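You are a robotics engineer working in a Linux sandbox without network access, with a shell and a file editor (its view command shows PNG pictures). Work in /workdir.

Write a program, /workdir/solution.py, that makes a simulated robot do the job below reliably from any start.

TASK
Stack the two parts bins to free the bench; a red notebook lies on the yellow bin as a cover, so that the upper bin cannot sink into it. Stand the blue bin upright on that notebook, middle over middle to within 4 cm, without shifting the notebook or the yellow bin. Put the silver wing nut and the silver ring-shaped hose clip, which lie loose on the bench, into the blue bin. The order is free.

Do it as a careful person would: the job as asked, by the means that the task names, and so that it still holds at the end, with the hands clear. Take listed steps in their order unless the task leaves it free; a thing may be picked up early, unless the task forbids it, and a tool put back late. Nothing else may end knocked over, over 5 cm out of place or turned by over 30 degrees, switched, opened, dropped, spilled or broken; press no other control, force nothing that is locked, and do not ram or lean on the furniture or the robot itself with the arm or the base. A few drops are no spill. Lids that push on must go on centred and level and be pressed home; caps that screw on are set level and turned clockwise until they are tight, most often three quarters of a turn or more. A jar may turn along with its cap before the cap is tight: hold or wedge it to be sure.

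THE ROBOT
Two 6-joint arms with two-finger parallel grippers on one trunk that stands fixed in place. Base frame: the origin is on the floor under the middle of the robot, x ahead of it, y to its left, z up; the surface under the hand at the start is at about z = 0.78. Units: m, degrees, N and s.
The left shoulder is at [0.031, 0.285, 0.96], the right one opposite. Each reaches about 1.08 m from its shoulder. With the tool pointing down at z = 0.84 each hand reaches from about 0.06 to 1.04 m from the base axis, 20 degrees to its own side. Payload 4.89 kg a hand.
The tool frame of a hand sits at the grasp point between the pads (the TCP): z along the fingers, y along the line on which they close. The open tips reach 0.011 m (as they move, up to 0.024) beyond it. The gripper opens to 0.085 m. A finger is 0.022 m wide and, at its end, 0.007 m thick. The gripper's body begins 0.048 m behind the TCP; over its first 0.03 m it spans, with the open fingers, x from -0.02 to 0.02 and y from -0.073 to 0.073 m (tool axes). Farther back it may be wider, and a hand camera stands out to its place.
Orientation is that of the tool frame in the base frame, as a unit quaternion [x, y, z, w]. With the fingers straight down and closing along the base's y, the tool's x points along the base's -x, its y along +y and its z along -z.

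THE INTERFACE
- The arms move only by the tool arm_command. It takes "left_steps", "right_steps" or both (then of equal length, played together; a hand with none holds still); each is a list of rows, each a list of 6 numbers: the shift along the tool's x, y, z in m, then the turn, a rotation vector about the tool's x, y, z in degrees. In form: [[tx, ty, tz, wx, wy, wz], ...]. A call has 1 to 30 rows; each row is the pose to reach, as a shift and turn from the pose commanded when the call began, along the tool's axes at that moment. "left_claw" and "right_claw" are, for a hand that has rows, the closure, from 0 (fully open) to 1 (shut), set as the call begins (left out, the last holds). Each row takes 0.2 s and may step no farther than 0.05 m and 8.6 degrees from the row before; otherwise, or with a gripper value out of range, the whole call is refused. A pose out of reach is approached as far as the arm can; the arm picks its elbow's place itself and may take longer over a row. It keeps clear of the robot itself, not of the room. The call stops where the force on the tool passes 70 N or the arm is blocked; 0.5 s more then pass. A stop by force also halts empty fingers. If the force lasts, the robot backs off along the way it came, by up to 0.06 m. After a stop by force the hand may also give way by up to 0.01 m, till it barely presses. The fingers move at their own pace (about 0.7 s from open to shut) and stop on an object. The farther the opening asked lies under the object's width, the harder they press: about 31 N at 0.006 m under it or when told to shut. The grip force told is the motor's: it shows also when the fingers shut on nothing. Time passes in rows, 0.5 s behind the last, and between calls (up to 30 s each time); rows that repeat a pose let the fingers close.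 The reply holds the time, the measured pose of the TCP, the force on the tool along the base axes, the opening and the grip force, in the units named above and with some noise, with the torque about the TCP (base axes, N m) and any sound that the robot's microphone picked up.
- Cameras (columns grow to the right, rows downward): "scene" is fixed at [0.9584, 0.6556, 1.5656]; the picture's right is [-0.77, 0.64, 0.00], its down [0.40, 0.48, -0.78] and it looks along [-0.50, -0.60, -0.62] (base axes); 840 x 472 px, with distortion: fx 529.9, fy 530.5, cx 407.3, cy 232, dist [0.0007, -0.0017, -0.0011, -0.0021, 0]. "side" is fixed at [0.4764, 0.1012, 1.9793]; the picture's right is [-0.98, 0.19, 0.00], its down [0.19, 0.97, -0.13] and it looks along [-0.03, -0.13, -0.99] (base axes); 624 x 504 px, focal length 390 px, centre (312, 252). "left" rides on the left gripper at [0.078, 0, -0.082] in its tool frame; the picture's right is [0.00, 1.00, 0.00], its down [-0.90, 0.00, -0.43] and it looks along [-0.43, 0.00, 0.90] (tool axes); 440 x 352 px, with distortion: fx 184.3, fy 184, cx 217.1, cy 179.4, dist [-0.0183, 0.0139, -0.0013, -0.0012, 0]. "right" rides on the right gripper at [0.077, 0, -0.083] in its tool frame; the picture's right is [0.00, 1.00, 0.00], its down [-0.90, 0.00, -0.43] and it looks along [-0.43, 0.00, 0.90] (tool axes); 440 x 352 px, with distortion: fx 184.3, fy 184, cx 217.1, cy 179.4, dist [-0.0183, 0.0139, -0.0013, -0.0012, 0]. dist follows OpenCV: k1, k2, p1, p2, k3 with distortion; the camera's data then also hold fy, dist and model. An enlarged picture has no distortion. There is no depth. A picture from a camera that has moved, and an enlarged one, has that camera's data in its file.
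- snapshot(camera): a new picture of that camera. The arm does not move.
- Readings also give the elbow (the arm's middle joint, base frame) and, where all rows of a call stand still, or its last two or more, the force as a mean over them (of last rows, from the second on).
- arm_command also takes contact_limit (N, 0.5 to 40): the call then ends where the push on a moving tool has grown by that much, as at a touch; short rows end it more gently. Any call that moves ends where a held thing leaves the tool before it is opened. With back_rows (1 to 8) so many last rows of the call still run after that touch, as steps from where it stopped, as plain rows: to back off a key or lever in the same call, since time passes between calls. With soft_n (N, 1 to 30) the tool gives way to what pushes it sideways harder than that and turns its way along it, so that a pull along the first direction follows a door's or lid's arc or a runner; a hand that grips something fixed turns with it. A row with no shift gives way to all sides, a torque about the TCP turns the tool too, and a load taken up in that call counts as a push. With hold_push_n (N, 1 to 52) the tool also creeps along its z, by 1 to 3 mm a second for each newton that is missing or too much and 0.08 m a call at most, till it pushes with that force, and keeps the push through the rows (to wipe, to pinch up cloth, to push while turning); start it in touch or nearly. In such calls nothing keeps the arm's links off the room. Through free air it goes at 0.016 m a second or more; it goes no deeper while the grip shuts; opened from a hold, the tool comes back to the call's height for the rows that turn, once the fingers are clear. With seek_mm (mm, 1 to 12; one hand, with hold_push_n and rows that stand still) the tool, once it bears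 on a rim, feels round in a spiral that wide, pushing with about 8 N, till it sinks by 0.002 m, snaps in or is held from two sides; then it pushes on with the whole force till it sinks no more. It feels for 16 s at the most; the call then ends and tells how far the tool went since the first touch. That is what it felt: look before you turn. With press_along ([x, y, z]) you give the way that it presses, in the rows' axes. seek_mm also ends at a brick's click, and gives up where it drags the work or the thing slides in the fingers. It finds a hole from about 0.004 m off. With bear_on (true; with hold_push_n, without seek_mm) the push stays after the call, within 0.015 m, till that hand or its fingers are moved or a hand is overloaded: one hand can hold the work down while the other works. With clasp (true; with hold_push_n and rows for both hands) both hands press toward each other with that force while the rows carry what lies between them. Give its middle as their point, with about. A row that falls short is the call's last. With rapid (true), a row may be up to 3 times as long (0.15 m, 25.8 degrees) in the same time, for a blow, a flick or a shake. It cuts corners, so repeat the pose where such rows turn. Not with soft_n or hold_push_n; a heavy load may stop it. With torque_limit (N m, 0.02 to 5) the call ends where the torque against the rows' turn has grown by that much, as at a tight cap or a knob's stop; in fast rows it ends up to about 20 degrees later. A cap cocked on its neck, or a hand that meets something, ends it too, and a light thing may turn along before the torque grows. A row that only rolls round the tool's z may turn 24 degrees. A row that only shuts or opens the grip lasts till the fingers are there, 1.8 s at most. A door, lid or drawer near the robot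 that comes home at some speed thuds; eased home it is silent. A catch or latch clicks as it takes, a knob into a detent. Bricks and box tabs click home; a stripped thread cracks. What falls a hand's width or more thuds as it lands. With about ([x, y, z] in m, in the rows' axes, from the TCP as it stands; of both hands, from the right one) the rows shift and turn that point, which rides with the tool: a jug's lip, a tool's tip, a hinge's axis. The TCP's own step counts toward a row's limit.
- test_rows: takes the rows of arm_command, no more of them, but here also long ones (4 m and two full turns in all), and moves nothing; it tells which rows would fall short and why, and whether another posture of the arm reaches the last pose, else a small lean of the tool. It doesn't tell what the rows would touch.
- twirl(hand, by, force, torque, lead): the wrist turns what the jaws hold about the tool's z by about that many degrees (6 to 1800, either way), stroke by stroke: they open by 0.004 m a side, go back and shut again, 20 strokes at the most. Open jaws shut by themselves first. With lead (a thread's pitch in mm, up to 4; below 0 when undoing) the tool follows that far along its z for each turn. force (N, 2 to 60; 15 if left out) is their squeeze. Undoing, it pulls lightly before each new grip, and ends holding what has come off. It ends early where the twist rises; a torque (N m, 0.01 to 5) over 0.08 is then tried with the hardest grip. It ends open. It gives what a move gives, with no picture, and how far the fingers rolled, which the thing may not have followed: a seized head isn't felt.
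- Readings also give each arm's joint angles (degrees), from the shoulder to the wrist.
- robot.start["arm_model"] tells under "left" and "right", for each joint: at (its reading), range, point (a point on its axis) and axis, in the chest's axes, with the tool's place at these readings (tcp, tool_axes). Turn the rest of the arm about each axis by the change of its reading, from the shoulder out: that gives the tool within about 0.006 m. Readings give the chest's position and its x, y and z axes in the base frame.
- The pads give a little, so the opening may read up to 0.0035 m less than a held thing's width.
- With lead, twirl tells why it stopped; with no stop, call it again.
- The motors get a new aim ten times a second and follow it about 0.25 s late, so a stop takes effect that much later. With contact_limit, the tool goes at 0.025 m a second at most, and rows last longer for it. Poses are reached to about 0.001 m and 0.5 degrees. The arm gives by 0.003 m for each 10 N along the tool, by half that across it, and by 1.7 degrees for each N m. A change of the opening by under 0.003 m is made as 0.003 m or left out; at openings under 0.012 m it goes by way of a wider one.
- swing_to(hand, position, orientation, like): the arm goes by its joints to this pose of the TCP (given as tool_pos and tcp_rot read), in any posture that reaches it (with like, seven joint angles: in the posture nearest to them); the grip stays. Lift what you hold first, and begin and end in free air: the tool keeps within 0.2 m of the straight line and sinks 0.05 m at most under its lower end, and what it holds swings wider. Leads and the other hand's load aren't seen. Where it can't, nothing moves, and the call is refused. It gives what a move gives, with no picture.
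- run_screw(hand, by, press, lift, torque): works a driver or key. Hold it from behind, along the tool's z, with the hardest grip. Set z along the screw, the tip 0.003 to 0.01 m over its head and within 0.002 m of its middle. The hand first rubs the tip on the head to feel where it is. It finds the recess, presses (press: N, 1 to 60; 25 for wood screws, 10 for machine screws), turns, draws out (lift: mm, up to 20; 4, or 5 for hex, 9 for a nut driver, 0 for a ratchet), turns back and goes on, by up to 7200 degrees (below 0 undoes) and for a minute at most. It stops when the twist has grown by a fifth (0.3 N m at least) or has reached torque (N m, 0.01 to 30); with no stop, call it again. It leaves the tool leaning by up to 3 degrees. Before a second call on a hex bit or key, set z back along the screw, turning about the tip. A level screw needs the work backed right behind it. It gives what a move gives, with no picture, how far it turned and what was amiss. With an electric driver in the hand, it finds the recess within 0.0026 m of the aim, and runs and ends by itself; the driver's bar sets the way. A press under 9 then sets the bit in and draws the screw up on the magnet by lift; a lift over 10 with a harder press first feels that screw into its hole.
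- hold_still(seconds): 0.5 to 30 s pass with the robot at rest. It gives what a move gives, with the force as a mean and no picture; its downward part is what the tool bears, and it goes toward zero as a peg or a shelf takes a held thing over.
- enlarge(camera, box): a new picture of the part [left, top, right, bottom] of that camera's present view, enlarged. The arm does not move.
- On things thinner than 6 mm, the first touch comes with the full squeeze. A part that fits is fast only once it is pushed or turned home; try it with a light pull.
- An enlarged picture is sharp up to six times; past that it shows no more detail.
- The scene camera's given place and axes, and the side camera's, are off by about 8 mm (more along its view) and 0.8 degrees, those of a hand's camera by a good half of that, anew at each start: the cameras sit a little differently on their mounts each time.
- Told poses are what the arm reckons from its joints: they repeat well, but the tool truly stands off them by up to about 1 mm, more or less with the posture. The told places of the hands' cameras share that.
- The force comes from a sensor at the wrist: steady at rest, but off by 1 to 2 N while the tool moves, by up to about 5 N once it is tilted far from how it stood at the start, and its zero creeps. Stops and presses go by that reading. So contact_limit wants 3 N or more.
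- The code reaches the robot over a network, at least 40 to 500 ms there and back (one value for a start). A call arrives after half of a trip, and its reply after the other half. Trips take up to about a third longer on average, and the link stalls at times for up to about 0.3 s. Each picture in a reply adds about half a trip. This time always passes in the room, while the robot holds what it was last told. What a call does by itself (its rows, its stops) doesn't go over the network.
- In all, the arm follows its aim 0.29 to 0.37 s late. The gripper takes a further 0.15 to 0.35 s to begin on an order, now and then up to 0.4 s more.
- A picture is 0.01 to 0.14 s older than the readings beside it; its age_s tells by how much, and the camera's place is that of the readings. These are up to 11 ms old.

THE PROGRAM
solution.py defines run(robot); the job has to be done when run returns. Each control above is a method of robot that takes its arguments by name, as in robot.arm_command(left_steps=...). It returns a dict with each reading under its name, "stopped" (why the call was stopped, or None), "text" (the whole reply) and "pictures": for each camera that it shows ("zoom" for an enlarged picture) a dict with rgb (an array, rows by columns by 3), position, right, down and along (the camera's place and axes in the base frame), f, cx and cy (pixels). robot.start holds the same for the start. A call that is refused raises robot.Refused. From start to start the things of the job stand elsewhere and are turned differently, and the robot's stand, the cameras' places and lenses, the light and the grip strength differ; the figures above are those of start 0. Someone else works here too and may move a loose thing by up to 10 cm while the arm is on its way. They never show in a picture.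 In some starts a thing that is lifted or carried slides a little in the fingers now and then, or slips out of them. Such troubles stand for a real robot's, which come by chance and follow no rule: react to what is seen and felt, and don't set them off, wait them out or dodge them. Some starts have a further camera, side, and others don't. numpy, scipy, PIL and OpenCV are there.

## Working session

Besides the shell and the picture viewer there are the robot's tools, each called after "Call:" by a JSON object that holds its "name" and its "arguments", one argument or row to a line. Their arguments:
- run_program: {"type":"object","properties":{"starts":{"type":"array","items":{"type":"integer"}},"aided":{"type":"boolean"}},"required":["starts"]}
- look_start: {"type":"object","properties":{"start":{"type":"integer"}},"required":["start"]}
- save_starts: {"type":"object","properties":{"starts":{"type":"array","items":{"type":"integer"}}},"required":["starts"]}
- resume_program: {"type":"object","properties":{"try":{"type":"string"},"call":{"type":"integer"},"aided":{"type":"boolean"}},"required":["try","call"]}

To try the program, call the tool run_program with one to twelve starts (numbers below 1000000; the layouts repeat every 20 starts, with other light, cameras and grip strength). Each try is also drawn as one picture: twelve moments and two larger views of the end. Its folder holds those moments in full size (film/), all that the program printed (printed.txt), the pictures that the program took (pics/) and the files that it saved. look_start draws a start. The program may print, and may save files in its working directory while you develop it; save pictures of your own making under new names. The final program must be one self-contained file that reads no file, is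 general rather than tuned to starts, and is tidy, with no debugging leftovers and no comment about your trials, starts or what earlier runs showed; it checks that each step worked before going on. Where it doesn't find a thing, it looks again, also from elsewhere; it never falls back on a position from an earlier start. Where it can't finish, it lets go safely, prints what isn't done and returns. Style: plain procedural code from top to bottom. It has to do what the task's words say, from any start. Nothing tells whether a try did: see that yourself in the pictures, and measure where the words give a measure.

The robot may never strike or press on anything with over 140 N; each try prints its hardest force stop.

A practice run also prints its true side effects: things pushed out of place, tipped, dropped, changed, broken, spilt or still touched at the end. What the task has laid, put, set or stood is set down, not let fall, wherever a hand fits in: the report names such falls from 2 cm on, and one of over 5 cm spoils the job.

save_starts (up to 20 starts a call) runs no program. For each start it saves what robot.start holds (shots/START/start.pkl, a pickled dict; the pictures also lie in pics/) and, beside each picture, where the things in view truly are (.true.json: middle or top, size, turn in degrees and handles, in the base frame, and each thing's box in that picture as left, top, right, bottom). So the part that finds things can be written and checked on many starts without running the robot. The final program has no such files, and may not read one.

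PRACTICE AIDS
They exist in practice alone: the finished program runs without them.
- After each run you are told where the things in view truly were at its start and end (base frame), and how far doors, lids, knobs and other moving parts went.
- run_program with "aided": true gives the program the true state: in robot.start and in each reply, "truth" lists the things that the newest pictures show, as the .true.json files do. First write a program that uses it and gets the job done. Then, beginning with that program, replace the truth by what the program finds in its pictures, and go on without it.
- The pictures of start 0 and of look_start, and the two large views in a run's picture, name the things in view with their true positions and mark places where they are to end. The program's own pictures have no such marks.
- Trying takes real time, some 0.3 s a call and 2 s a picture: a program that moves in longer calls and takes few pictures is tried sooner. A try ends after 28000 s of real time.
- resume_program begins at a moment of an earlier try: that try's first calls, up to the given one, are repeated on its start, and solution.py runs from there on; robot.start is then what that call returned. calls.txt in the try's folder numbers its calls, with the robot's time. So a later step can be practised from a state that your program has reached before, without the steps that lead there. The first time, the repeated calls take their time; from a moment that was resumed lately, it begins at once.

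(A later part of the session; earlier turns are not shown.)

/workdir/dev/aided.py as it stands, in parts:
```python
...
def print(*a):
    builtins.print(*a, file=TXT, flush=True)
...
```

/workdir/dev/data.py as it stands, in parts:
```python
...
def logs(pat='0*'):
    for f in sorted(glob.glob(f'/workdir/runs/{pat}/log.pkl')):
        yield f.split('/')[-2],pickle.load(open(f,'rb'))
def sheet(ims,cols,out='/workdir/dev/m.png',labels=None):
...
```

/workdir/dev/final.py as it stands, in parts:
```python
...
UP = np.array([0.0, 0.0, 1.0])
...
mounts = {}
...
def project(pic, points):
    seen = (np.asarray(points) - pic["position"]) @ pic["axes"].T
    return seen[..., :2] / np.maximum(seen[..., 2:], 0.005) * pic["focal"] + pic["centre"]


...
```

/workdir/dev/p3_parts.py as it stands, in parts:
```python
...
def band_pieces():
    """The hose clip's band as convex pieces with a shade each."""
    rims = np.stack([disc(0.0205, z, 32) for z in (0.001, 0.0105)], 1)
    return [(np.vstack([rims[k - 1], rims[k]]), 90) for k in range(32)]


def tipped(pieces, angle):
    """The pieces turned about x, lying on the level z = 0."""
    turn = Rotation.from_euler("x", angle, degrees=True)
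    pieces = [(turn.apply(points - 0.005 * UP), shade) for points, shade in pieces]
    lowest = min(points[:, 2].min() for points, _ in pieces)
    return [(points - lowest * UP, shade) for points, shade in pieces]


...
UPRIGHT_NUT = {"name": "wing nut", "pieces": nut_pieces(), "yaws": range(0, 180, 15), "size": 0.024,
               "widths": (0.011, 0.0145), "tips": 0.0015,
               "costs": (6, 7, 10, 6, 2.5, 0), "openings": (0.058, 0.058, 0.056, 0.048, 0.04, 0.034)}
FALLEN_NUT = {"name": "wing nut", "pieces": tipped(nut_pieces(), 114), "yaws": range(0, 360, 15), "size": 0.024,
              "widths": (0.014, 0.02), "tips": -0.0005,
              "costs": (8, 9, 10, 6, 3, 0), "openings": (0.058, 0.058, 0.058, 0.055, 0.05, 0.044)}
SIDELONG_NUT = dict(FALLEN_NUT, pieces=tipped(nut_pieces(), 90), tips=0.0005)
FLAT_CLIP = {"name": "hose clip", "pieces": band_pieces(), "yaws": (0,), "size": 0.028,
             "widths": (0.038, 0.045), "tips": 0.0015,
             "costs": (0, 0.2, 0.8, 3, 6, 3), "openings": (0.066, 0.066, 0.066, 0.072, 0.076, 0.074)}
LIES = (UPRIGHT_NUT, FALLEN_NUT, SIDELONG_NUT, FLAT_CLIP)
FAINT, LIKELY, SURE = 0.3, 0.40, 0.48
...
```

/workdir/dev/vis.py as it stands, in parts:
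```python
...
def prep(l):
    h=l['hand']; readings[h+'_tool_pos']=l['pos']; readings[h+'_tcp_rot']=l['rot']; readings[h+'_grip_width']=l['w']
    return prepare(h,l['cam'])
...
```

```bash
cd /workdir && cat dev/p4_job.py; cat dev/shim.py dev/build.sh
```

```text
# ---------------------------------------------------------------- looking

def snapshot(robot, hand):
    readings.update(robot.snapshot(camera=hand))
    return prepare(hand, readings["pictures"][hand])


def zoom(robot, hand, point, half):
    """An enlarged picture that reaches about so far to either side of the point."""
    camera = remounted(mounts[hand]["views"][-1], mounts[hand]["change"])
    position, turn = tool_pose(hand)
    point = turn.inv().apply(point - position)
    size = np.array(camera["clear"].shape[::-1])
    span = size * np.clip(half * camera["focal"][0] / np.linalg.norm(point - camera["position"]) / size[0], 1 / 12, 0.45)
    middle = np.clip(project(camera, point), span, size - span)
    readings.update(robot.enlarge(camera=hand, box=[int(edge) for edge in np.r_[middle - span, middle + span]]))
    return prepare(hand, readings["pictures"]["zoom"])


def look(robot, hand, target, height, yaw=0):
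    """A picture of the target with the hand at that height, leaning as far as the arm's reach asks for."""
    for pitch in range(0, -50, -5):
        turn = attitude(yaw, pitch)
        sight, mount = turn.apply([-0.16, 0, 1]), turn.apply(CAMERA_PLACE)
        point = target - mount + sight * (height + mount[2] - target[2]) / sight[2]
        if in_reach(hand, point, turn):
            break
    travel(robot, hand, point, (yaw, pitch), OPEN)
    return snapshot(robot, hand)


def survey(robot, spot):
    """Look over the bench from one viewpoint after another till `spot` finds its thing."""
    for hand, x, y, height, yaw in (("right", 0.62, -0.25, 1.28, 0), ("right", 0.62, -0.45, 1.22, 25),
                                    ("left", 0.62, 0.1, 1.25, -25), ("right", 0.6, -0.15, 1.2, -25),
                                    ("left", 0.62, 0.4, 1.28, 0)):
        place = spot(look(robot, hand, np.array([x, y, BENCH + 0.1]), height, yaw))
        if place is not None:
            return place
    return None


def find_notebook(robot):
    rough = survey(robot, spot_notebook)
    if rough is None:
        return None
    for hand in SIDE:
        place = spot_notebook(look(robot, hand, rough[:3], 1.16))
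        if place is not None:
            return place
    return rough


def find_bin_on_notebook(robot, book, expected):
    for hand in SIDE:
        place = spot_bin(look(robot, hand, at_height(book, STACK_TOP), 1.2), BOOK_TOP, [expected])
        if place is not None:
            return place
    return None


# ---------------------------------------------------------------- stacking the bins

def yellow_box(book):
    return on_level(book, BENCH), BIN_HALF + 0.006, BOOK_TOP + 0.004


def plan_bin_grip(place, book):
    """The hand that takes the bin by a side wall, its grip point and yaw in the bin's frame, and the bin's goal."""
    plans = []
    surface = hand_surface(WALL_OPENING)
    for hand in SIDE:
        for wall in (1, -1):
            grip = WALL_GRIP * [wall, 1, 1]
            for yaw in (90, -90):
                for turn in wrap(book[3] - place[3], 0, 180) + np.array([-180, 0, 180]):
                    goal = np.r_[book[:3], place[3] + turn]
                    first, last = placed(grip, place), placed(grip, goal)
                    first_yaw = wrap(place[3] + yaw, neutral_yaw(hand, first))
                    ends = ((first, first_yaw), (last, first_yaw + turn))
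                    if not all(abs(angle - neutral_yaw(hand, point)) < WRIST_RANGE
                               and in_reach(hand, at_height(point, last[2] + BIN_SAG), attitude(angle))
                               for point, angle in ends):
                        continue
                    gap = clearance(hand, first, attitude(first_yaw), surface, [yellow_box(book)])
                    facing = wall * unit(place[3]) @ [1, -0.5 * SIDE[hand], 0]
                    cost = abs(turn) / 60 + facing + abs(first_yaw) / 180 + apart(first, ARM_BASE[hand]) * 4
                    if gap > 0.005:
                        plans.append((cost + max(0, 0.03 - gap) * 100, hand, grip, yaw, goal))
    return min(plans, key=lambda plan: plan[0])[1:] if plans else None


def hover_over_wall(robot, hand, place, grip, yaw):
    """Bring the open fingers over the bin's wall, checking from above and from close by where it stands; gives that place."""
    pic = look(robot, hand, at_height(place, place[2] + BIN_HEIGHT), max(1.17, place[2] + 0.3), place[3] + yaw)
    seen = spot_bin(pic, place[2], [place])
    if seen is None or apart(seen, place) > 0.03 or abs(wrap(seen[3] - place[3])) > 10:
        return None
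    if not travel(robot, hand, placed(grip, seen) + 0.092 * UP, (seen[3] + yaw, 0), WALL_OPENING):
        return None
    place = follow_bin(snapshot(robot, hand), seen, sorted(np.arange(-0.09, 0.1, 0.015), key=abs))
    if place is None or apart(seen, place) > 0.015:
        return None
    return place if move(robot, hand, placed(grip, place) + 0.075 * UP, (place[3] + yaw, 0)) else None


def move_bin(robot, hand, place, grip, yaw, goal):
    """Take the bin by its wall and stand it at the goal; tells whether it got there.

    It is carried high enough to clear the notebook even if it sags in the fingers.  If it hangs out of balance or has
    slid to the finger tips, it is stood back where it came from.
    """
    start, end = placed(grip, place), placed(grip, goal)
    unloaded = felt_torque(robot, hand)
    if not (move(robot, hand, start, (place[3] + yaw, 0), contact_limit=5) and 0.0015 < set_fingers(robot, hand, 0) < 0.006):
        let_go(robot, hand, max(0, WALL_OPENING - grip_width(hand)))
        return False
    width, height = grip_width(hand), end[2] + BIN_SAG
    middle = tool_pose(hand)[1].inv().apply(at_height(place, start[2]) - start)
    carried = (rise(robot, hand, start[2] + 0.02, step=0.015) and abs(felt_torque(robot, hand) - unloaded) < 0.3
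               and rise(robot, hand, height, step=0.02) and abs(grip_width(hand) - width) < 0.0015
               and move(robot, hand, at_height(end, height), (goal[3] + yaw, 0), step=0.035, pivot=middle)
               and abs(grip_width(hand) - width) < 0.0015)
    if not carried and holds_something(robot, hand):
        move(robot, hand, at_height(start, tool_pose(hand)[0][2]), (place[3] + yaw, 0), step=0.03, pivot=middle)
    if grip_width(hand) > 0.0015:
        put_down(robot, hand, 0.035)
    rise(robot, hand)
    return apart(tool_pose(hand)[0], end) < 0.08


def stack_bins(robot, book):
    """Stand the blue bin on the notebook; gives its place there once it has been seen to be right."""
    expected = None
    for _ in range(ATTEMPTS):
        place = None if expected is None else find_bin_on_notebook(robot, book, expected)
        if place is not None and apart(place, book) < 0.025:
            return place
        if place is None:
            expected, place = None, survey(robot, spot_bin)
        plan = None if place is None else plan_bin_grip(place, book)
        if plan is None:
            return None
        hand, grip, yaw, goal = plan
        place = hover_over_wall(robot, hand, place, grip, yaw)
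        if place is not None and move_bin(robot, hand, place, grip, yaw, goal):
            expected = goal
    return None


# ---------------------------------------------------------------- putting the parts in

def stack_boxes(book, stack):
    return [yellow_box(book), (stack, BIN_HALF + 0.003, STACK_TOP)]


def lies_of(name):
    return [lie for lie in LIES if lie["name"] == name]


def look_closer(robot, hand, name, point, reach):
    """The named part as an enlarged picture shows it within reach of the point, if it does."""
    part = best_of(fit_parts(zoom(robot, hand, point, reach + 0.045), point, reach, lies_of(name)))
    return part if part and part["score"] > LIKELY else None


def scan_bench(robot, hand, middle, stack):
    """All that looks like a part on the bench round that point."""
    look(robot, hand, middle, 1.14)
    corners = placed(block((-0.068, 0.068), (-0.11, 0.11), (BENCH - BOOK_TOP, BIN_HEIGHT)), stack)
    parts = []
    for offset in block((-0.095, 0.095), (-0.125, 0.125), (0,)):
        pic = hide(zoom(robot, hand, middle + offset, 0.165), [corners])
        parts += [part for point in busy_spots(pic, BENCH) for part in fit_parts(pic, point, 0.026, LIES)]
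    return distinct(parts)


def scan_bin(robot, hand, stack):
    """All that looks like a part on the floor of the blue bin."""
    floor = placed([0, 0, BIN_FLOOR], stack)
    look(robot, hand, floor, 1.14)
    parts = []
    for along in (-0.055, 0.055):
        pic = zoom(robot, hand, floor + along * unit(stack[3] + 90), 0.105)
        parts += [part for point in busy_spots(pic, floor[2]) for part in fit_parts(pic, point, 0.026, LIES)]
    return distinct(part for part in parts if np.all(np.abs(local(part["place"][:3], stack)[:2]) < BIN_HALF))


def find_part(robot, name, stack, known):
    """Search the bench all round the stack, and the bin; other parts that turn up on the way are noted in `known`."""
    found = []
    for hand, offset in (("left", (0, 0.32)), ("left", None), ("right", (0, -0.32)), ("left", (-0.1, 0)),
                         ("left", (0, 0.68)), ("left", (0.22, 0.2)), ("right", (0.22, -0.1))):
        if offset is None:
            suspects = scan_bin(robot, hand, stack)
        else:
            suspects = scan_bench(robot, hand, at_height(stack[:2] + offset, BENCH), stack)
        for part in reversed(suspects):
            if part["score"] > SURE and offset is not None:
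                known[part["lie"]["name"]] = part
        for suspect in [part for part in suspects if part["lie"]["name"] == name and part["score"] > 0.33][:3]:
            part = look_closer(robot, hand, name, suspect["place"][:3], 0.012)
            if part and part["score"] > SURE:
                return part
            found += [part] if part else []
    return best_of(found)


def grasp_point(part, angles, short):
    """Where the TCP goes for the closed pads to cover the part's middle, or to stay that far short of it."""
    along = attitude(*angles).apply(UP)
    lean = np.hypot(along[0], along[1])
    tips = part["place"][:3] + (0.01 * lean - short) * unit(heading(along)) + (part["lie"]["tips"] + 0.011 * lean) * UP
    return tips - finger_reach(part["lie"]["widths"][0]) * along


def plan_grasp(hand, part, stack, boxes):
    """The attitude, opening and shortfall of the best grip that keeps the hand clear of the boxes.

    The hand also keeps, where it can, out of the crowded back of the bench.
    """
    lie, place, plans = part["lie"], part["place"], []
    back = max(place[0] + 0.03, stack[0] + 0.1)
    for short in (0, 0.005, 0.01, 0.015):
        for angle in range(0, 360, 10):
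            yaw = wrap(place[3] + angle + 90)
            if wrist_twist(hand, place[:3], yaw) > WRIST_RANGE - 15:
                continue
            poorness, opening = (np.interp(abs(wrap(angle, 0, 180)), GRIP_ANGLES, lie[key]) for key in ("costs", "openings"))
            surface = hand_surface(opening)
            for pitch in range(-35, 36, 5) if short == 0 else (-35, 35):
                turn, point = attitude(yaw, pitch), grasp_point(part, (yaw, pitch), short)
                along = turn.apply(UP)
                above = point - 0.13 * along
                gap = min(clearance(hand, end, turn, surface, boxes) for end in (point, above))
                if gap > 0.002 and in_reach(hand, at_height(above, TRAVEL_HEIGHT), turn):
                    awkward = abs(pitch) / 15 + abs(yaw) / 120 + max(0, -along[0]) * 6
                    tight = max(0, 0.02 - gap) * 300 + max(0, 0.007 - gap) * 3000
                    crowded = max(0, (turn.apply(surface) + point)[:, 0].max() - back) * 40
                    plans.append((poorness + awkward + tight + crowded + 2000 * short, (yaw, pitch), opening, short))
    return min(plans)[1:] if plans else None


def pick_part(robot, hand, part, angles, opening, short):
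    """Close the fingers on the part, checking twice on the way down where it lies; tells whether they hold it."""
    along = attitude(*angles).apply(UP)
    if not travel(robot, hand, grasp_point(part, angles, short) - 0.13 * along, angles, opening):
        return False
    for back in (0.05, 0.025):
        part = refine(zoom(robot, hand, part["place"][:3], 0.06), part, 0.012)
        if part["score"] < FAINT or not move(robot, hand, grasp_point(part, angles, short) - back * along, angles):
            break
    else:
        point = grasp_point(part, angles, short)
        move(robot, hand, point, angles, contact_limit=5)
        if np.linalg.norm(tool_pose(hand)[0] - point) < 0.004 and holds_something(robot, hand):
            return True
        set_fingers(robot, hand, opening)
    back_off(robot, hand, 0.08)
    return False


def outward(hand, stack):
    return unit(wrap(stack[3], 90 * SIDE[hand], 180))


def draw_aside(robot, hand, stack, distance):
    """Move the hand straight away from the stack's long middle line, till it is that far from it."""
    position, away = tool_pose(hand)[0], outward(hand, stack)
    missing = distance - (position - stack[:3]) @ away
    return missing < 0.005 or move(robot, hand, position + missing * away, step=0.025)


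def carry_part(robot, hand, stack, spot):
    """Bring the held part over the spot in the bin; it stays low over the bench till it is beside the stack."""
    width = grip_width(hand)
    beside = spot + 0.2 * outward(hand, stack)
    yaw, neutral = wrap(stack[3] + 90, neutral_yaw(hand, spot)), neutral_yaw(hand, beside)
    turned = (np.clip(yaw, neutral - WRIST_RANGE, neutral + WRIST_RANGE), 0)
    return (back_off(robot, hand, 0.03, step=0.02) and draw_aside(robot, hand, stack, 0.2)
            and move(robot, hand, at_height(beside, BENCH + 0.055), turned, step=0.03)
            and abs(grip_width(hand) - width) < 0.002
            and rise(robot, hand, TRAVEL_HEIGHT - 0.01, step=0.03)
            and move(robot, hand, at_height(spot, TRAVEL_HEIGHT - 0.01), (yaw, 0), step=0.035))


def lower_part(robot, hand, stack, spot):
    """Lower the held part between the bin's walls till it meets the floor."""
    across, angles = unit(stack[3]), (stack[3] + 90, 0)
    seen = follow_bin(snapshot(robot, hand), stack)
    if seen is not None:
        spot = spot + np.clip((placed(local(spot, stack), seen) - spot) @ across, -0.01, 0.01) * across
    for shift in (0, 0.004, -0.004):
        point = spot + shift * across
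        if not move(robot, hand, at_height(point, STACK_TOP - 0.035), angles, step=0.03):
            return False
        move(robot, hand, point + 0.012 * UP, angles, contact_limit=4)
        if grip_width(hand) < 0.004:
            return False
        if tool_pose(hand)[0][2] < spot[2] + 0.048:
            return True
    return False


def put_in_bin(robot, name, book, stack, known):
    """Put the named part into the blue bin; tells whether it has been seen lying there.

    A part that is only caught by an edge is drawn into the open along the bench and taken anew.
    """
    spot, regrips = placed([0, SPOTS[name], BIN_FLOOR], stack), 0
    for _ in range(ATTEMPTS):
        part = known.get(name) or find_part(robot, name, stack, known)
        known.pop(name, None)
        if part is None or part["place"][2] > BENCH:
            return part is not None
        hand = "left" if part["place"][1] > stack[1] - 0.03 else "right"
        others = [(other["place"], np.full(2, 0.022), BENCH + 0.02) for other in known.values()]
        plan = (plan_grasp(hand, part, stack, stack_boxes(book, stack) + others)
                or plan_grasp(hand, part, stack, stack_boxes(book, stack)))
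        if plan is None:
            return False
        if not pick_part(robot, hand, part, *plan):
            continue
        least, most = part["lie"]["widths"]
        if regrips < 3 and (plan[2] > 0 or not least < grip_width(hand) < most):
            regrips += 1
            back_off(robot, hand, 0.002)
            draw_aside(robot, hand, stack, 0.18)
            let_go(robot, hand, 0.02)
        elif carry_part(robot, hand, stack, spot) and lower_part(robot, hand, stack, spot):
            let_go(robot, hand, 0.009)
            look(robot, hand, spot, 1.14)
            if look_closer(robot, hand, name, spot, 0.03):
                return True
        elif holds_something(robot, hand):
            if tool_pose(hand)[0][2] > BOOK_TOP:
                rise(robot, hand)
            draw_aside(robot, hand, stack, 0.2)
            put_down(robot, hand, 0.02)
    return False


# ---------------------------------------------------------------- the job

def do_job(robot, undone):
    for hand in SIDE:
        prepare(hand, robot.start["pictures"][hand])
    book = find_notebook(robot)
    stack = None if book is None else stack_bins(robot, book)
    if stack is None:
        return
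    del undone["blue bin"]
    known = {}
    for name in SPOTS:
        if put_in_bin(robot, name, book, stack, known):
            del undone[name]


def run(robot):
    readings.update(robot.start)
    mounts.clear()
    undone = {"blue bin": "standing on the middle of the notebook", **{name: "lying in the blue bin" for name in SPOTS}}
    try:
        do_job(robot, undone)
    except robot.Refused as refusal:
        print("The robot refused a call:", refusal)
        for hand in SIDE:
            if readings[hand + "_finger_force"] > 10 and grip_width(hand) > 0.0015:
                put_down(robot, hand, 0.02)
    for hand in SIDE:
        park(robot, hand)
    for thing, state in undone.items():
        print(f"Not done: the {thing} has not been seen {state}.")
    if not undone:
        print("Done: the blue bin stands on the notebook, with the wing nut and the hose clip in it.")


# ================================================================ development shim
import pickle, time, builtins, traceback
_TXT = open('log.txt', 'w'); _LOG = []; _TRUTH = {}; _DEPTH = [0]; _STACK = []
np.set_printoptions(precision=4, suppress=True, linewidth=250)
def _say(*a): builtins.print('%6.1f' % readings.get('t', 0), ' ' * _DEPTH[0], *a, file=_TXT, flush=True)
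def _fmt(v):
    if isinstance(v, dict) and 'lie' in v:
        k = [i for i, l in enumerate(LIES) if l is v['lie']][0]
        t = _TRUTH.get(v['lie']['name']); e = ''
        if t: e = ' err %.1f' % (1000 * apart(np.array(t['centre']) + (0.0035 * unit(t['yaw'] + 90) if v['lie']['name'] == 'hose clip' else 0), v['place']))
        return '<%s%d %.2f %s%s>' % (v['lie']['name'][:4], k, v['score'], np.round(v['place'], 3), e)
    if isinstance(v, dict): return '{}'
    if isinstance(v, (list, tuple)): return '(' + ' '.join(_fmt(x) for x in v[:6]) + ')'
    if isinstance(v, (float, np.floating)): return '%.4g' % v
    if isinstance(v, (np.ndarray, str, bool, np.bool_, int)) or v is None: return str(v)
    return '.'
def _trace(name, pre=False):
    f = globals()[name]
    def g(*a, **k):
        if pre: _say('>', name, *[_fmt(x) for x in a[1:4]])
        _DEPTH[0] += 1; _STACK.append(name)
        try: r = f(*a, **k)
        finally: _DEPTH[0] -= 1; _STACK.pop()
        _say(name, '=', _fmt(r) if name != 'look' else (tool_pose(a[1])[0], readings[a[1] + '_joint angles']))
        return r
    globals()[name] = g
for _n in 'find_notebook survey find_bin_on_notebook hover_over_wall move_bin find_part pick_part carry_part lower_part put_in_bin scan_bench scan_bin'.split(): _trace(_n, True)
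for _n in 'spot_bin spot_notebook follow_bin plan_bin_grip plan_grasp look_closer set_fingers look felt_torque'.split(): _trace(_n)
_fit_parts = fit_parts
def fit_parts(pic, point, reach, lies):
    r = _fit_parts(pic, point, reach, lies)
    if _STACK[-1:] == ['look_closer']: _say('fits', _fmt(r))
    return r
_refine = refine
def refine(pic, part, reach):
    r = _refine(pic, part, reach)
    if _STACK[-1:] == ['pick_part']: _say('follow', _fmt(r))
    return r
_best_fit = best_fit
def best_fit(pic, field, faces, guesses):
    r = _best_fit(pic, field, faces, guesses)
    if r is not None:
        t = _TRUTH.get('notebook' if len(faces) == 1 else 'bin of washers')
        _say('outline score %.2f' % fit_outline(pic, field, faces, r)[1], 'err' if t else '', np.round(1000 * (r[:2] - t['centre'][:2]), 1) if t else '')
    return r
_move = move
def move(robot, hand, point, *a, **k):
    r = _move(robot, hand, point, *a, **k)
    if not r: _say('MOVE SHORT', hand, np.round(point, 4), tool_pose(hand)[0], (readings['stopped'] or 'no stop')[:90], 'w', grip_width(hand), 'F', readings[hand + '_force'], readings[hand + '_torque'])
    return r
_prepare = prepare
def prepare(hand, raw):
    for t in readings.get('truth', []):
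        o = _TRUTH.get(t['name'])
        if t['name'] in ('wing nut', 'hose clip', 'bin of washers', 'notebook') and o and (np.linalg.norm(np.subtract(o['centre'], t['centre'])) > 0.004 or abs(o['tilt'] - t['tilt']) > 3): _say('TRUTH', t['name'], t['centre'], t['yaw'], t['tilt'])
        _TRUTH[t['name']] = t
    _LOG.append(dict(tag='/'.join(_STACK), cam=raw, hand=hand, pos=readings[hand + '_tool_pos'], rot=readings[hand + '_tcp_rot'], w=grip_width(hand), truth=dict(_TRUTH), t=readings['t']))
    return _prepare(hand, raw)
_run = run
def run(robot):
    try: _run(robot)
    except Exception: _say(traceback.format_exc()); raise
    finally:
        _say('END', {h: np.round(m['change'] * 1000, 1) for h, m in mounts.items()}, 'cpu', time.process_time()); pickle.dump(_LOG, open('log.pkl', 'wb'))
#!/bin/bash
cd /workdir/dev
cat p0_head.py p1_motion.py p2_vision.py p3_parts.py p4_job.py > final.py
if [ "$1" = final ]; then cp final.py ../solution.py; else cat final.py shim.py $1 > ../solution.py; fi
python3 -m py_compile ../solution.py && rm -rf ../__pycache__ && wc -l final.py
```

```bash
cd /workdir && ls runs 2>/dev/null | tail -30; cat dev/data.py dev/vis.py dev/sum.sh dev/logs.sh; cat dev/t18.py dev/t17.py dev/x_drop.py
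```

```text
006_start2
006_start3
006_start7
007_start0
007_start12
007_start2
007_start7
008_start0
008_start12
008_start2
008_start7
009_start0
010_start1
010_start12
010_start2
010_start3
010_start4
010_start5
010_start6
010_start7
011_start5
012_start5
013_start5
014_start13
015_start12
015_start3
015_start5
015_start6
015_start7
015_start9
import pickle,glob,numpy as np,cv2
def logs(pat='0*'):
    for f in sorted(glob.glob(f'/workdir/runs/{pat}/log.pkl')):
        yield f.split('/')[-2],pickle.load(open(f,'rb'))
def sheet(ims,cols,out='/workdir/dev/m.png',labels=None):
    h=max(i.shape[0] for i in ims); w=max(i.shape[1] for i in ims); rows=(len(ims)+cols-1)//cols
    M=np.zeros((rows*h,cols*w,3),np.uint8)
    for k,im in enumerate(ims):
        im=np.ascontiguousarray(np.clip(im,0,255).astype(np.uint8))
        if im.ndim==2: im=cv2.cvtColor(im,cv2.COLOR_GRAY2RGB)
        if labels: cv2.putText(im,str(labels[k]),(3,12),0,0.4,(0,255,0),1)
        M[k//cols*h:k//cols*h+im.shape[0],k%cols*w:k%cols*w+im.shape[1]]=im
    cv2.imwrite(out,M[:,:,::-1])
exec(open('/workdir/dev/final.py').read())
def prep(l):
    h=l['hand']; readings[h+'_tool_pos']=l['pos']; readings[h+'_tcp_rot']=l['rot']; readings[h+'_grip_width']=l['w']
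    return prepare(h,l['cam'])
def overlay(pic,faces,place,col=(0,255,0)):
    im=pic['image'].copy(); im[pic['clear']<0.5]=im[pic['clear']<0.5]*0.6+np.array([60,0,60])
    if place is not None:
        pts,n,_=outline(pic,faces,place)
        for u,v in project(pic,placed(pts,place)): im[int(round(v)),int(round(u))]=col
    return im
def truths(s):
    import json,glob
    T={}
    for f in glob.glob(f'/workdir/shots/{s}/pics/*.true.json'):
        d=json.load(open(f))
        for t in (d if isinstance(d,list) else d.get('things',d.get('truth',[]))): T[t['name']]=t
    return T
#!/bin/bash
# compact event summary of runs
for d in /workdir/runs/$1*; do echo "== $(basename $d) $(grep -c '> pick_part' $d/log.txt) picks; $(head -c 60 $d/printed.txt | head -1)"; grep -E "TRUTH|= False|plan_grasp|= None|left the tool|no stop|Error|felt_t|MOVE SHORT right.*0.795" $d/log.txt | grep -v "look_closer = None" | sed -E -e 's/np.float64//g' -e 's/bin of washers/bin/' -e 's/ +/ /g' -e 's/stopped in row [0-9]+ \([a-z]+ hand\): //' -e 's/; the comm.* w / w /' -e 's/the force on the tool changed.* w /touch w /' -e 's/MOVE SHORT //' -e 's/ F \[.*//' -e 's/felt_torque =/tq/' -e 's/plan_grasp =/plan/' | cut -c1-110 | head -${2:-24} | paste -sd'|' ; done
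#!/bin/bash
# usage: logs.sh RUNPREFIX PATTERN
for d in /workdir/runs/$1*; do echo "== $(basename $d)"; grep -E "$2" $d/log.txt | sed -e 's/np.float64//g' -e 's/bin of washers/bin/' | cut -c1-${3:-170}; done
from data import *
exec(open('vis.py').read())
C=pickle.load(open('c1.pkl','rb'))+pickle.load(open('c2.pkl','rb'))
D=pickle.load(open('nutset.pkl','rb'))
for d in D:
    k={0:0,114:1,90:2}[d['tilt']]; r=refine(d['pic'],dict(lie=LIES[k],place=d['place']),0.003)
    C.append(dict(name=d['name'],tag=d['tag'][0],lie=k,place=r['place'],score=r['score'],ok=True,view=close_up(d['pic'],r['place'][:3],2200,0.031),crop=None,tilt=d['tilt']))
def feats(c):
    view,lie=c['view'],LIES[c['lie']]; size=int(view['centre'][0])
    E=edge_field(draw(view,lie['pieces'],c['place'],size),0.04); V=view['edges']
    dot=(E*V).sum(2); own=(E*E).sum(2); en=view['energy']
    out=[]
    pcs=[lie['pieces'][i] for i in ((0,5,6) if c['lie']<3 else range(0,32,4))]
    for j,(pts,_) in enumerate(pcs):
        m=np.zeros(dot.shape,np.float32); paint(m,project(view,placed(pts,c['place']))); m=cv2.dilate(m,cv2.getStructuringElement(cv2.MORPH_ELLIPSE,(9,9)))
        if j==0: hub=m
        elif c['lie']<3: m=m*(1-hub)
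        o=(own*m).sum(); out.append(((dot*m).sum()+0.3*15)/(o+15))
    return np.array(out)
for c in C:
    c['f']=feats(c); c['m']=c['f'].min() if c['lie']<3 else np.sort(c['f'])[:2].mean()
for nm,sel in (('nut',lambda c:c['lie']<3),('clip',lambda c:c['lie']==3)):
    for w in (0,0.3,0.5,1):
        f=lambda c:(1-w)*c['score']+w*c['m']
        T=sorted(f(c) for c in C if sel(c) and c['ok']); F=sorted((f(c) for c in C if sel(c) and not c['ok'] and c['tag']=='scan_bench'),reverse=True); G=sorted((f(c) for c in C if sel(c) and not c['ok'] and c['tag']=='scan_bin'),reverse=True)
        print(nm,w,len(T),np.round(T[:8],2),'med',round(np.median(T),2),'| F',np.round(F[:8],2),'| bin',np.round(G[:3],2))
F=sorted((c for c in C if not c['ok']),key=lambda c:-c['score'])[:24]; T=sorted((c for c in C if c['ok'] and c['crop'] is not None),key=lambda c:c['score'])[:12]
sheet([c['crop'] for c in F+T],12,labels=['%d %.2f %.2f'%(c['lie'],c['score'],c['m']) for c in F+T])
# all candidates of all distinct scan pictures
from data import *
import sys,time
exec(open('vis.py').read())
C=[];seen=set();t0=time.time()
for pat in sys.argv[2:]:
  for name,L in logs(pat):
    mounts.clear()
    for l in L:
        if 'dist' in l['cam'] and l['w']<0.084: continue
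        pic=prep(l); tag=l['tag'].split('/')[-1]
        if 'dist' in l['cam'] or tag not in('scan_bench','scan_bin'): continue
        T=l['truth']; key=(name,tuple(np.round(pic['position']/0.05).astype(int)),tuple(np.round(pic['axes'][2]*5).astype(int)),tuple(np.round(pic['centre']/100).astype(int)),tuple(np.round(T.get('wing nut',{'centre':[0]})['centre'],2)))
        if key in seen: continue
        seen.add(key); z=BENCH if tag=='scan_bench' else BOOK_TOP+BIN_FLOOR
        if tag=='scan_bench':
            st=np.r_[T['notebook']['centre'][:2],BOOK_TOP,90]; hide(pic,[placed(block((-0.068, 0.068), (-0.11, 0.11), (BENCH - BOOK_TOP, BIN_HEIGHT)), st)])
        for part in distinct(p for point in busy_spots(pic,z) for p in fit_parts(pic,point,0.026,LIES)):
            t=T.get(part['lie']['name']); ok=bool(t) and apart(t['centre'],part['place'])<0.015 and abs(t['centre'][2]-z)<0.03
            view=close_up(pic,part['place'][:3],2200,0.031); 
            p=project(pic,part['place'][:3]); s=pic['focal'][0]/np.linalg.norm(part['place'][:3]-pic['position'])*0.035
            C.append(dict(name=name,tag=tag,lie=[i for i,x in enumerate(LIES) if x is part['lie']][0],place=part['place'],score=part['score'],ok=ok,tilt=t and t['tilt'],view=view,crop=cv2.resize(cv2.getRectSubPix(pic['image'],(int(2*s),int(2*s)),(float(p[0]),float(p[1]))),(110,110))))
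print(len(seen),len(C),sum(c['ok'] for c in C),time.time()-t0)
pickle.dump(C,open(sys.argv[1],'wb'))


# dev only: drop a part again and again, find it, take it
def truth_of(name): return {x['name']: x for x in readings.get('truth', [])}.get(name) or _TRUTH.get(name)
def do_job(robot, undone):
    hand = 'left'; rng = np.random.default_rng(SEED)
    for h in SIDE: prepare(h, robot.start['pictures'][h])
    book = find_notebook(robot); stack = on_level(book, BOOK_TOP); stack[3] = wrap(stack[3], 270, 180)
    spot = placed([0, 0.042, BIN_FLOOR], stack)
    for cyc in range(CYCLES):
        name = NAMES[cyc % len(NAMES)]
        part = find_part(robot, name, stack, {})
        t = truth_of(name)
        if t is None: break
        _say('CYCLE', cyc, name, t['centre'], t['yaw'], t['tilt'], _fmt(part))
        if t['centre'][2] < 0.7: NAMES.remove(name); continue
        if part is None or apart(part['place'], t['centre']) > 0.015:
            _say('MISS'); point = at_height(t['centre'], BENCH); look(robot, hand, point, 1.1); pic = zoom(robot, hand, point, 0.06)
            part = best_of(refine(pic, best_of(match(close_up(pic, point, 1500, lie['size'] + 0.006), lie, point, y) for y in lie['yaws']), 0.003) for lie in lies_of(name))
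        plan = plan_grasp(hand, part, stack, stack_boxes(book, stack))
        if plan is None or not pick_part(robot, hand, part, *plan): continue
        w = grip_width(hand); z = tool_pose(hand)[0][2]
        back_off(robot, hand, 0.03, step=0.02); draw_aside(robot, hand, stack, 0.2)
        move(robot, hand, at_height(stack[:2] + [0.04, 0.22], BENCH + 0.055), (rng.uniform(-60, 60), 0), step=0.03)
        ok = rise(robot, hand, BENCH + rng.uniform(0.06, 0.25), step=0.03); t = truth_of(name)
        _say('GRIP', _fmt(part), 'plan', _fmt(plan), 'w', w, grip_width(hand), 'z', round(z, 4), ok, np.round(t['centre'] - tool_pose(hand)[0], 3), t['tilt'])
        set_fingers(robot, hand, grip_width(hand) + 0.012)
_find_part = find_part
def find_part(robot, name, stack, known):
    _STACK.append('find_part')
    suspects = scan_bench(robot, 'left', at_height(stack[:2] + [0, 0.32], BENCH), stack)
    r = best_of(filter(None, [look_closer(robot, 'left', name, s['place'][:3], 0.012) for s in [p for p in suspects if p['lie']['name'] == name][:2]]))
    _STACK.pop()
    return r
import os
SEED = int(1000 * sum(readings.get('x', [0]))) + os.getpid(); CYCLES = 10; NAMES = ['wing nut', 'hose clip']
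```

```bash
cd /workdir/dev && ./logs.sh 015_start6 "TRUTH|plan_grasp|pick_part|find_part|look_closer|scan_" 200 | head -60; cat > t21.py <<'EOF'
from data import *
exec(open('vis.py').read())
ims=[];lab=[]
for name,L in logs('015_start6'):
    mounts.clear()
    for l in L:
        if 'dist' in l['cam'] and l['w']<0.084: continue
        pic=prep(l); t=l['truth'].get('hose clip')
        if 'dist' in l['cam'] or not t or t['tilt']<30 or t['centre'][2]>0.82: continue
        c=np.array(t['centre']); p=project(pic,c); h,w=pic['clear'].shape
        if not(20<p[0]<w-20 and 20<p[1]<h-20): continue
        s=pic['focal'][0]/np.linalg.norm(c-pic['position'])*0.04
        ims.append(cv2.resize(cv2.getRectSubPix(pic['image'],(int(2*s),int(2*s)),(float(p[0]),float(p[1]))),(260,260),interpolation=cv2.INTER_CUBIC)); lab.append(l['tag'].split('/')[-1]); print(t)
sheet(ims,4,labels=lab)
EOF
python3 t21.py | tail -2
```

```text
== 015_start6
  69.7    TRUTH bin [0.683, -0.056, 0.98] -90.0 0
  69.7   > find_part wing nut [  0.6865  -0.0572   0.918  269.6919] {}
  69.7    > scan_bench left [0.6865 0.2628 0.78  ] [  0.6865  -0.0572   0.918  269.6919]
  73.5    scan_bench = (<hose3 0.73 [  0.687   0.336   0.78  220.   ] err 4.4> <wing0 0.70 [ 0.542  0.093  0.78  81.   ] err 2.8> <wing0 0.36 [ 0.663  0.346  0.78  31.   ] err 281.1> <wing2 0.36 [  0.
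  73.5    look_closer = <wing0 0.68 [ 0.541  0.093  0.78  81.   ] err 2.3>
  73.5   find_part = <wing0 0.68 [ 0.541  0.093  0.78  81.   ] err 2.3>
  73.5   plan_grasp = ((-99 -10) 0.034 0)
  73.5   > pick_part left <wing0 0.68 [ 0.541  0.093  0.78  81.   ] err 2.3> (-99 -10)
 101.5   pick_part = True
 112.0   > find_part wing nut [  0.6865  -0.0572   0.918  269.6919] {}
 112.0    > scan_bench left [0.6865 0.2628 0.78  ] [  0.6865  -0.0572   0.918  269.6919]
 115.6      TRUTH wing nut [0.656, 0.156, 0.785] 2.0 114
 115.6    scan_bench = (<hose3 0.63 [  0.686   0.331   0.78  220.   ] err 8.7> <wing1 0.51 [  0.659   0.15    0.78  182.   ] err 6.9> <wing2 0.38 [  0.865   0.306   0.78  152.   ] err 257.6> <wing1 0.
 115.6    look_closer = <wing1 0.53 [  0.659   0.15    0.78  182.   ] err 6.9>
 115.6   find_part = <wing1 0.53 [  0.659   0.15    0.78  182.   ] err 6.9>
 115.6   plan_grasp = ((2 0) 0.044 0)
 115.6   > pick_part left <wing1 0.53 [  0.659   0.15    0.78  182.   ] err 6.9> (2 0)
 141.9   pick_part = True
 150.5    TRUTH wing nut [0.728, -0.055, 1.069] -2.0 114
 163.0    TRUTH wing nut [0.728, -0.054, 0.927] -2.0 114
 163.0   look_closer = <wing1 0.55 [  0.729  -0.059   0.922 178.   ] err 5.6>
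 163.0   plan_grasp = ((-50 0) 0.066 0)
 163.0   > pick_part left <hose3 0.63 [  0.686   0.331   0.78  220.   ] err 8.7> (-50 0)
 177.6   pick_part = True
 184.7   > find_part hose clip [  0.6865  -0.0572   0.918  269.6919] {}
 184.7    > scan_bench left [0.6865 0.2628 0.78  ] [  0.6865  -0.0572   0.918  269.6919]
 188.3      TRUTH hose clip [0.663, 0.141, 0.804] -75.0 92
 188.3    scan_bench = (<wing2 0.37 [  0.865   0.307   0.78  152.   ] err 385.7> <wing0 0.34 [  0.673   0.115   0.78  124.   ] err 177.6> <wing2 0.33 [  0.862   0.111   0.78  139.   ] err 212.6> <wing
 188.3    > scan_bin left [  0.6865  -0.0572   0.918  269.6919]
 202.8    scan_bin = (<wing1 0.52 [  0.729  -0.06    0.922 178.   ] err 5.7> <wing0 0.37 [ 0.607 -0.067  0.922 62.   ] err 121.6> <wing0 0.33 [ 0.607 -0.041  0.922  4.   ] err 122.0> <wing0 0.33 [  0.
 202.8    > scan_bench right [ 0.6865 -0.3772  0.78  ] [  0.6865  -0.0572   0.918  269.6919]
 216.5    scan_bench = (<wing0 0.52 [  0.834  -0.498   0.78  122.   ] err 456.0> <wing2 0.30 [ 0.917 -0.428  0.78  80.   ] err 418.6> <wing0 0.30 [  0.878  -0.466   0.78  157.   ] err 438.2> <wing0 0.
 216.5    > scan_bench left [ 0.5865 -0.0572  0.78  ] [  0.6865  -0.0572   0.918  269.6919]
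 227.9    scan_bench = (<wing0 0.42 [ 0.408 -0.038  0.78  56.   ] err 320.7> <wing2 0.39 [ 0.64   0.113  0.78  49.   ] err 188.8> <wing2 0.36 [  0.642  -0.231   0.78  129.   ] err 196.6> <wing2 0.35 [
 227.9    > scan_bench left [0.6865 0.6228 0.78  ] [  0.6865  -0.0572   0.918  269.6919]
 242.2    scan_bench = (<wing0 0.38 [ 0.858  0.344  0.78  85.   ] err 418.5> <wing2 0.37 [ 0.865  0.639  0.78  28.   ] err 706.6> <wing2 0.33 [  0.889   0.419   0.78  113.   ] err 500.2> <wing1 0.33 [
 242.2    > scan_bench left [0.9065 0.1428 0.78  ] [  0.6865  -0.0572   0.918  269.6919]
 254.1    scan_bench = (<wing1 0.43 [ 1.143  0.23   0.78  90.   ] err 502.2> <wing2 0.36 [  1.149  -0.134   0.78  120.   ] err 428.3> <wing1 0.35 [  1.04    0.358   0.78  158.   ] err 516.9> <wing2 0.
 254.1    look_closer = None
 254.1    look_closer = None
 254.1    look_closer = None
 254.1    > scan_bench right [ 0.9065 -0.1572  0.78  ] [  0.6865  -0.0572   0.918  269.6919]
 277.0    scan_bench = (<wing0 0.45 [  1.061  -0.222   0.78  167.   ] err 372.7> <wing0 0.42 [  0.96   -0.409   0.78  126.   ] err 424.1> <wing1 0.37 [ 1.158 -0.03   0.78  31.   ] err 430.5> <wing0 0.
 277.0    look_closer = None
 277.0   find_part = None
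{'name': 'hose clip', 'centre': [0.663, 0.141, 0.804], 'size': [0.042, 0.049, 0.012], 'yaw': -75.0, 'tilt': 92, 'foot_top_z': [0.779, 0.829]}
{'name': 'hose clip', 'centre': [0.663, 0.141, 0.804], 'size': [0.042, 0.049, 0.012], 'yaw': -75.0, 'tilt': 92, 'foot_top_z': [0.779, 0.829]}
```

View /workdir/dev/m.png

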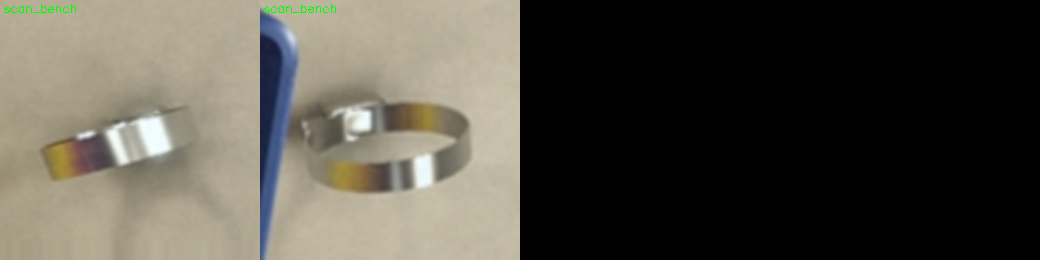

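```bash
cd /workdir/dev && time python3 t18.py; cat t15.py
```

```text
nut 0 103 [0.24 0.43 0.43 0.44 0.44 0.45 0.45 0.45] med 0.6 | F [0.51 0.51 0.47 0.45 0.42 0.41 0.41 0.4 ] | bin [0.37 0.35 0.34]
nut 0.3 103 [0.18 0.4  0.42 0.43 0.44 0.45 0.45 0.45] med 0.56 | F [0.42 0.41 0.4  0.39 0.39 0.37 0.37 0.37] | bin [0.3  0.28 0.27]
nut 0.5 103 [0.13 0.36 0.37 0.38 0.38 0.38 0.4  0.41] med 0.52 | F [0.4  0.4  0.39 0.36 0.36 0.36 0.35 0.35] | bin [0.26 0.26 0.26]
nut 1 103 [0.03 0.14 0.18 0.18 0.22 0.22 0.23 0.24] med 0.45 | F [0.39 0.37 0.36 0.36 0.35 0.34 0.33 0.32] | bin [0.22 0.21 0.19]
clip 0 26 [0.45 0.49 0.49 0.5  0.5  0.51 0.52 0.53] med 0.63 | F [0.39 0.37 0.35 0.34 0.34 0.34 0.33 0.32] | bin [0.28]
clip 0.3 26 [0.33 0.35 0.35 0.36 0.37 0.38 0.38 0.44] med 0.57 | F [0.29 0.28 0.27 0.25 0.23 0.23 0.23 0.23] | bin [0.19]
clip 0.5 26 [0.25 0.26 0.26 0.27 0.28 0.28 0.28 0.34] med 0.51 | F [0.23 0.23 0.21 0.19 0.18 0.17 0.17 0.17] | bin [0.13]
clip 1 26 [0.03 0.04 0.04 0.04 0.04 0.04 0.04 0.06] med 0.4 | F [0.11 0.07 0.05 0.05 0.04 0.04 0.04 0.04] | bin [-0.02]
# dataset: true nut views (small crops kept as pics) and false candidates
from data import *
exec(open('vis.py').read())
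LI={0:UPRIGHT_NUT,114:FALLEN_NUT,90:dict(FALLEN_NUT,pieces=tipped(nut_pieces(),90))}
D=[];seen=set()
for pat in ('009*','010*','014*'):
  for name,L in logs(pat):
    mounts.clear()
    for l in L:
        if 'dist' in l['cam'] and l['w']<0.084: continue
        pic=prep(l); t=l['truth'].get('wing nut')
        if not t or 'dist' in l['cam'] or t['tilt'] not in LI or t['centre'][2]<0.7: continue
        z=BENCH if t['centre'][2]<0.8 else BOOK_TOP+BIN_FLOOR
        if t['centre'][2]-z>0.012: continue
        point=at_height(t['centre'],z); p=project(pic,point)
        if not(40<p[0]<400 and 40<p[1]<310) or sample(pic['clear'],p[None])[0]<1: continue
        key=(name,tuple(np.round(t['centre'],2)),tuple(np.round(pic['position']/0.03).astype(int)),round(pic['focal'][0]/300))
        if key in seen: continue
        seen.add(key); lie=LI[t['tilt']]; view=close_up(pic,point,1500,0.034)
        r=refine(pic,best_of(match(view,lie,point,t['yaw']+y) for y in (0,180)),0.003)
        if r['score']>0.33: D.append(dict(name=name,tag=l['tag'].split('/')[-2:],pic=pic,tilt=t['tilt'],place=r['place'],score=r['score'],truth=t))
print(len(D),[(k,sum(d['tilt']==k for d in D)) for k in LI])
pickle.dump(D,open('nutset.pkl','wb'))
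real	0m6.527s
user	0m5.987s
sys	0m0.552s
```

View /workdir/dev/m.png

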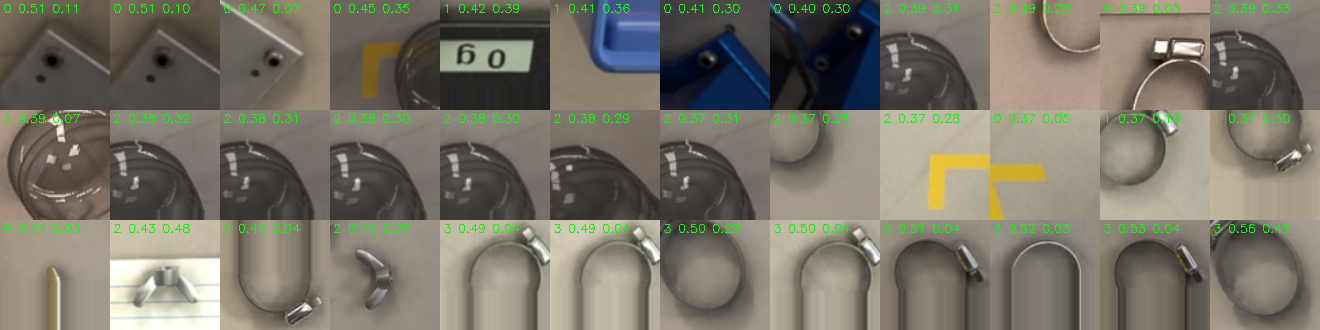

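```bash
cd /workdir/dev && python3 - <<'EOF'
s=open('p3_parts.py').read()
s=s.replace('''def tipped(pieces, angle):
    """The pieces turned about x, lying on the level z = 0."""''','''def tipped(pieces, angle, z=0.0):
    """The pieces turned about x, with their lowest point at z."""''')
s=s.replace('''    return [(points - lowest * UP, shade) for points, shade in pieces]''','''    return [(points + (z - lowest) * UP, shade) for points, shade in pieces]''')
s=s.replace('''LIES = (UPRIGHT_NUT, FALLEN_NUT, SIDELONG_NUT, FLAT_CLIP)''','''STANDING_CLIP = {"name": "hose clip", "pieces": tipped(band_pieces(), 90, 0.005), "yaws": range(0, 180, 10), "size": 0.045,
                 "widths": (0.038, 0.052), "tips": 0.003,
                 "costs": (0, 1.5, 7, 10, 10, 8), "openings": (0.072, 0.072, 0.072, 0.066, 0.06, 0.04)}
LIES = (UPRIGHT_NUT, FALLEN_NUT, SIDELONG_NUT, FLAT_CLIP, STANDING_CLIP)''')
open('p3_parts.py','w').write(s)
EOF
./build.sh && (python3 t17.py c1.pkl '009*' '010*' '011*' & python3 t17.py c2.pkl '014*' '015*' '013*'; wait)
```

```text
996 final.py
84 523 37 306.82054567337036
91 622 40 337.55049896240234
```

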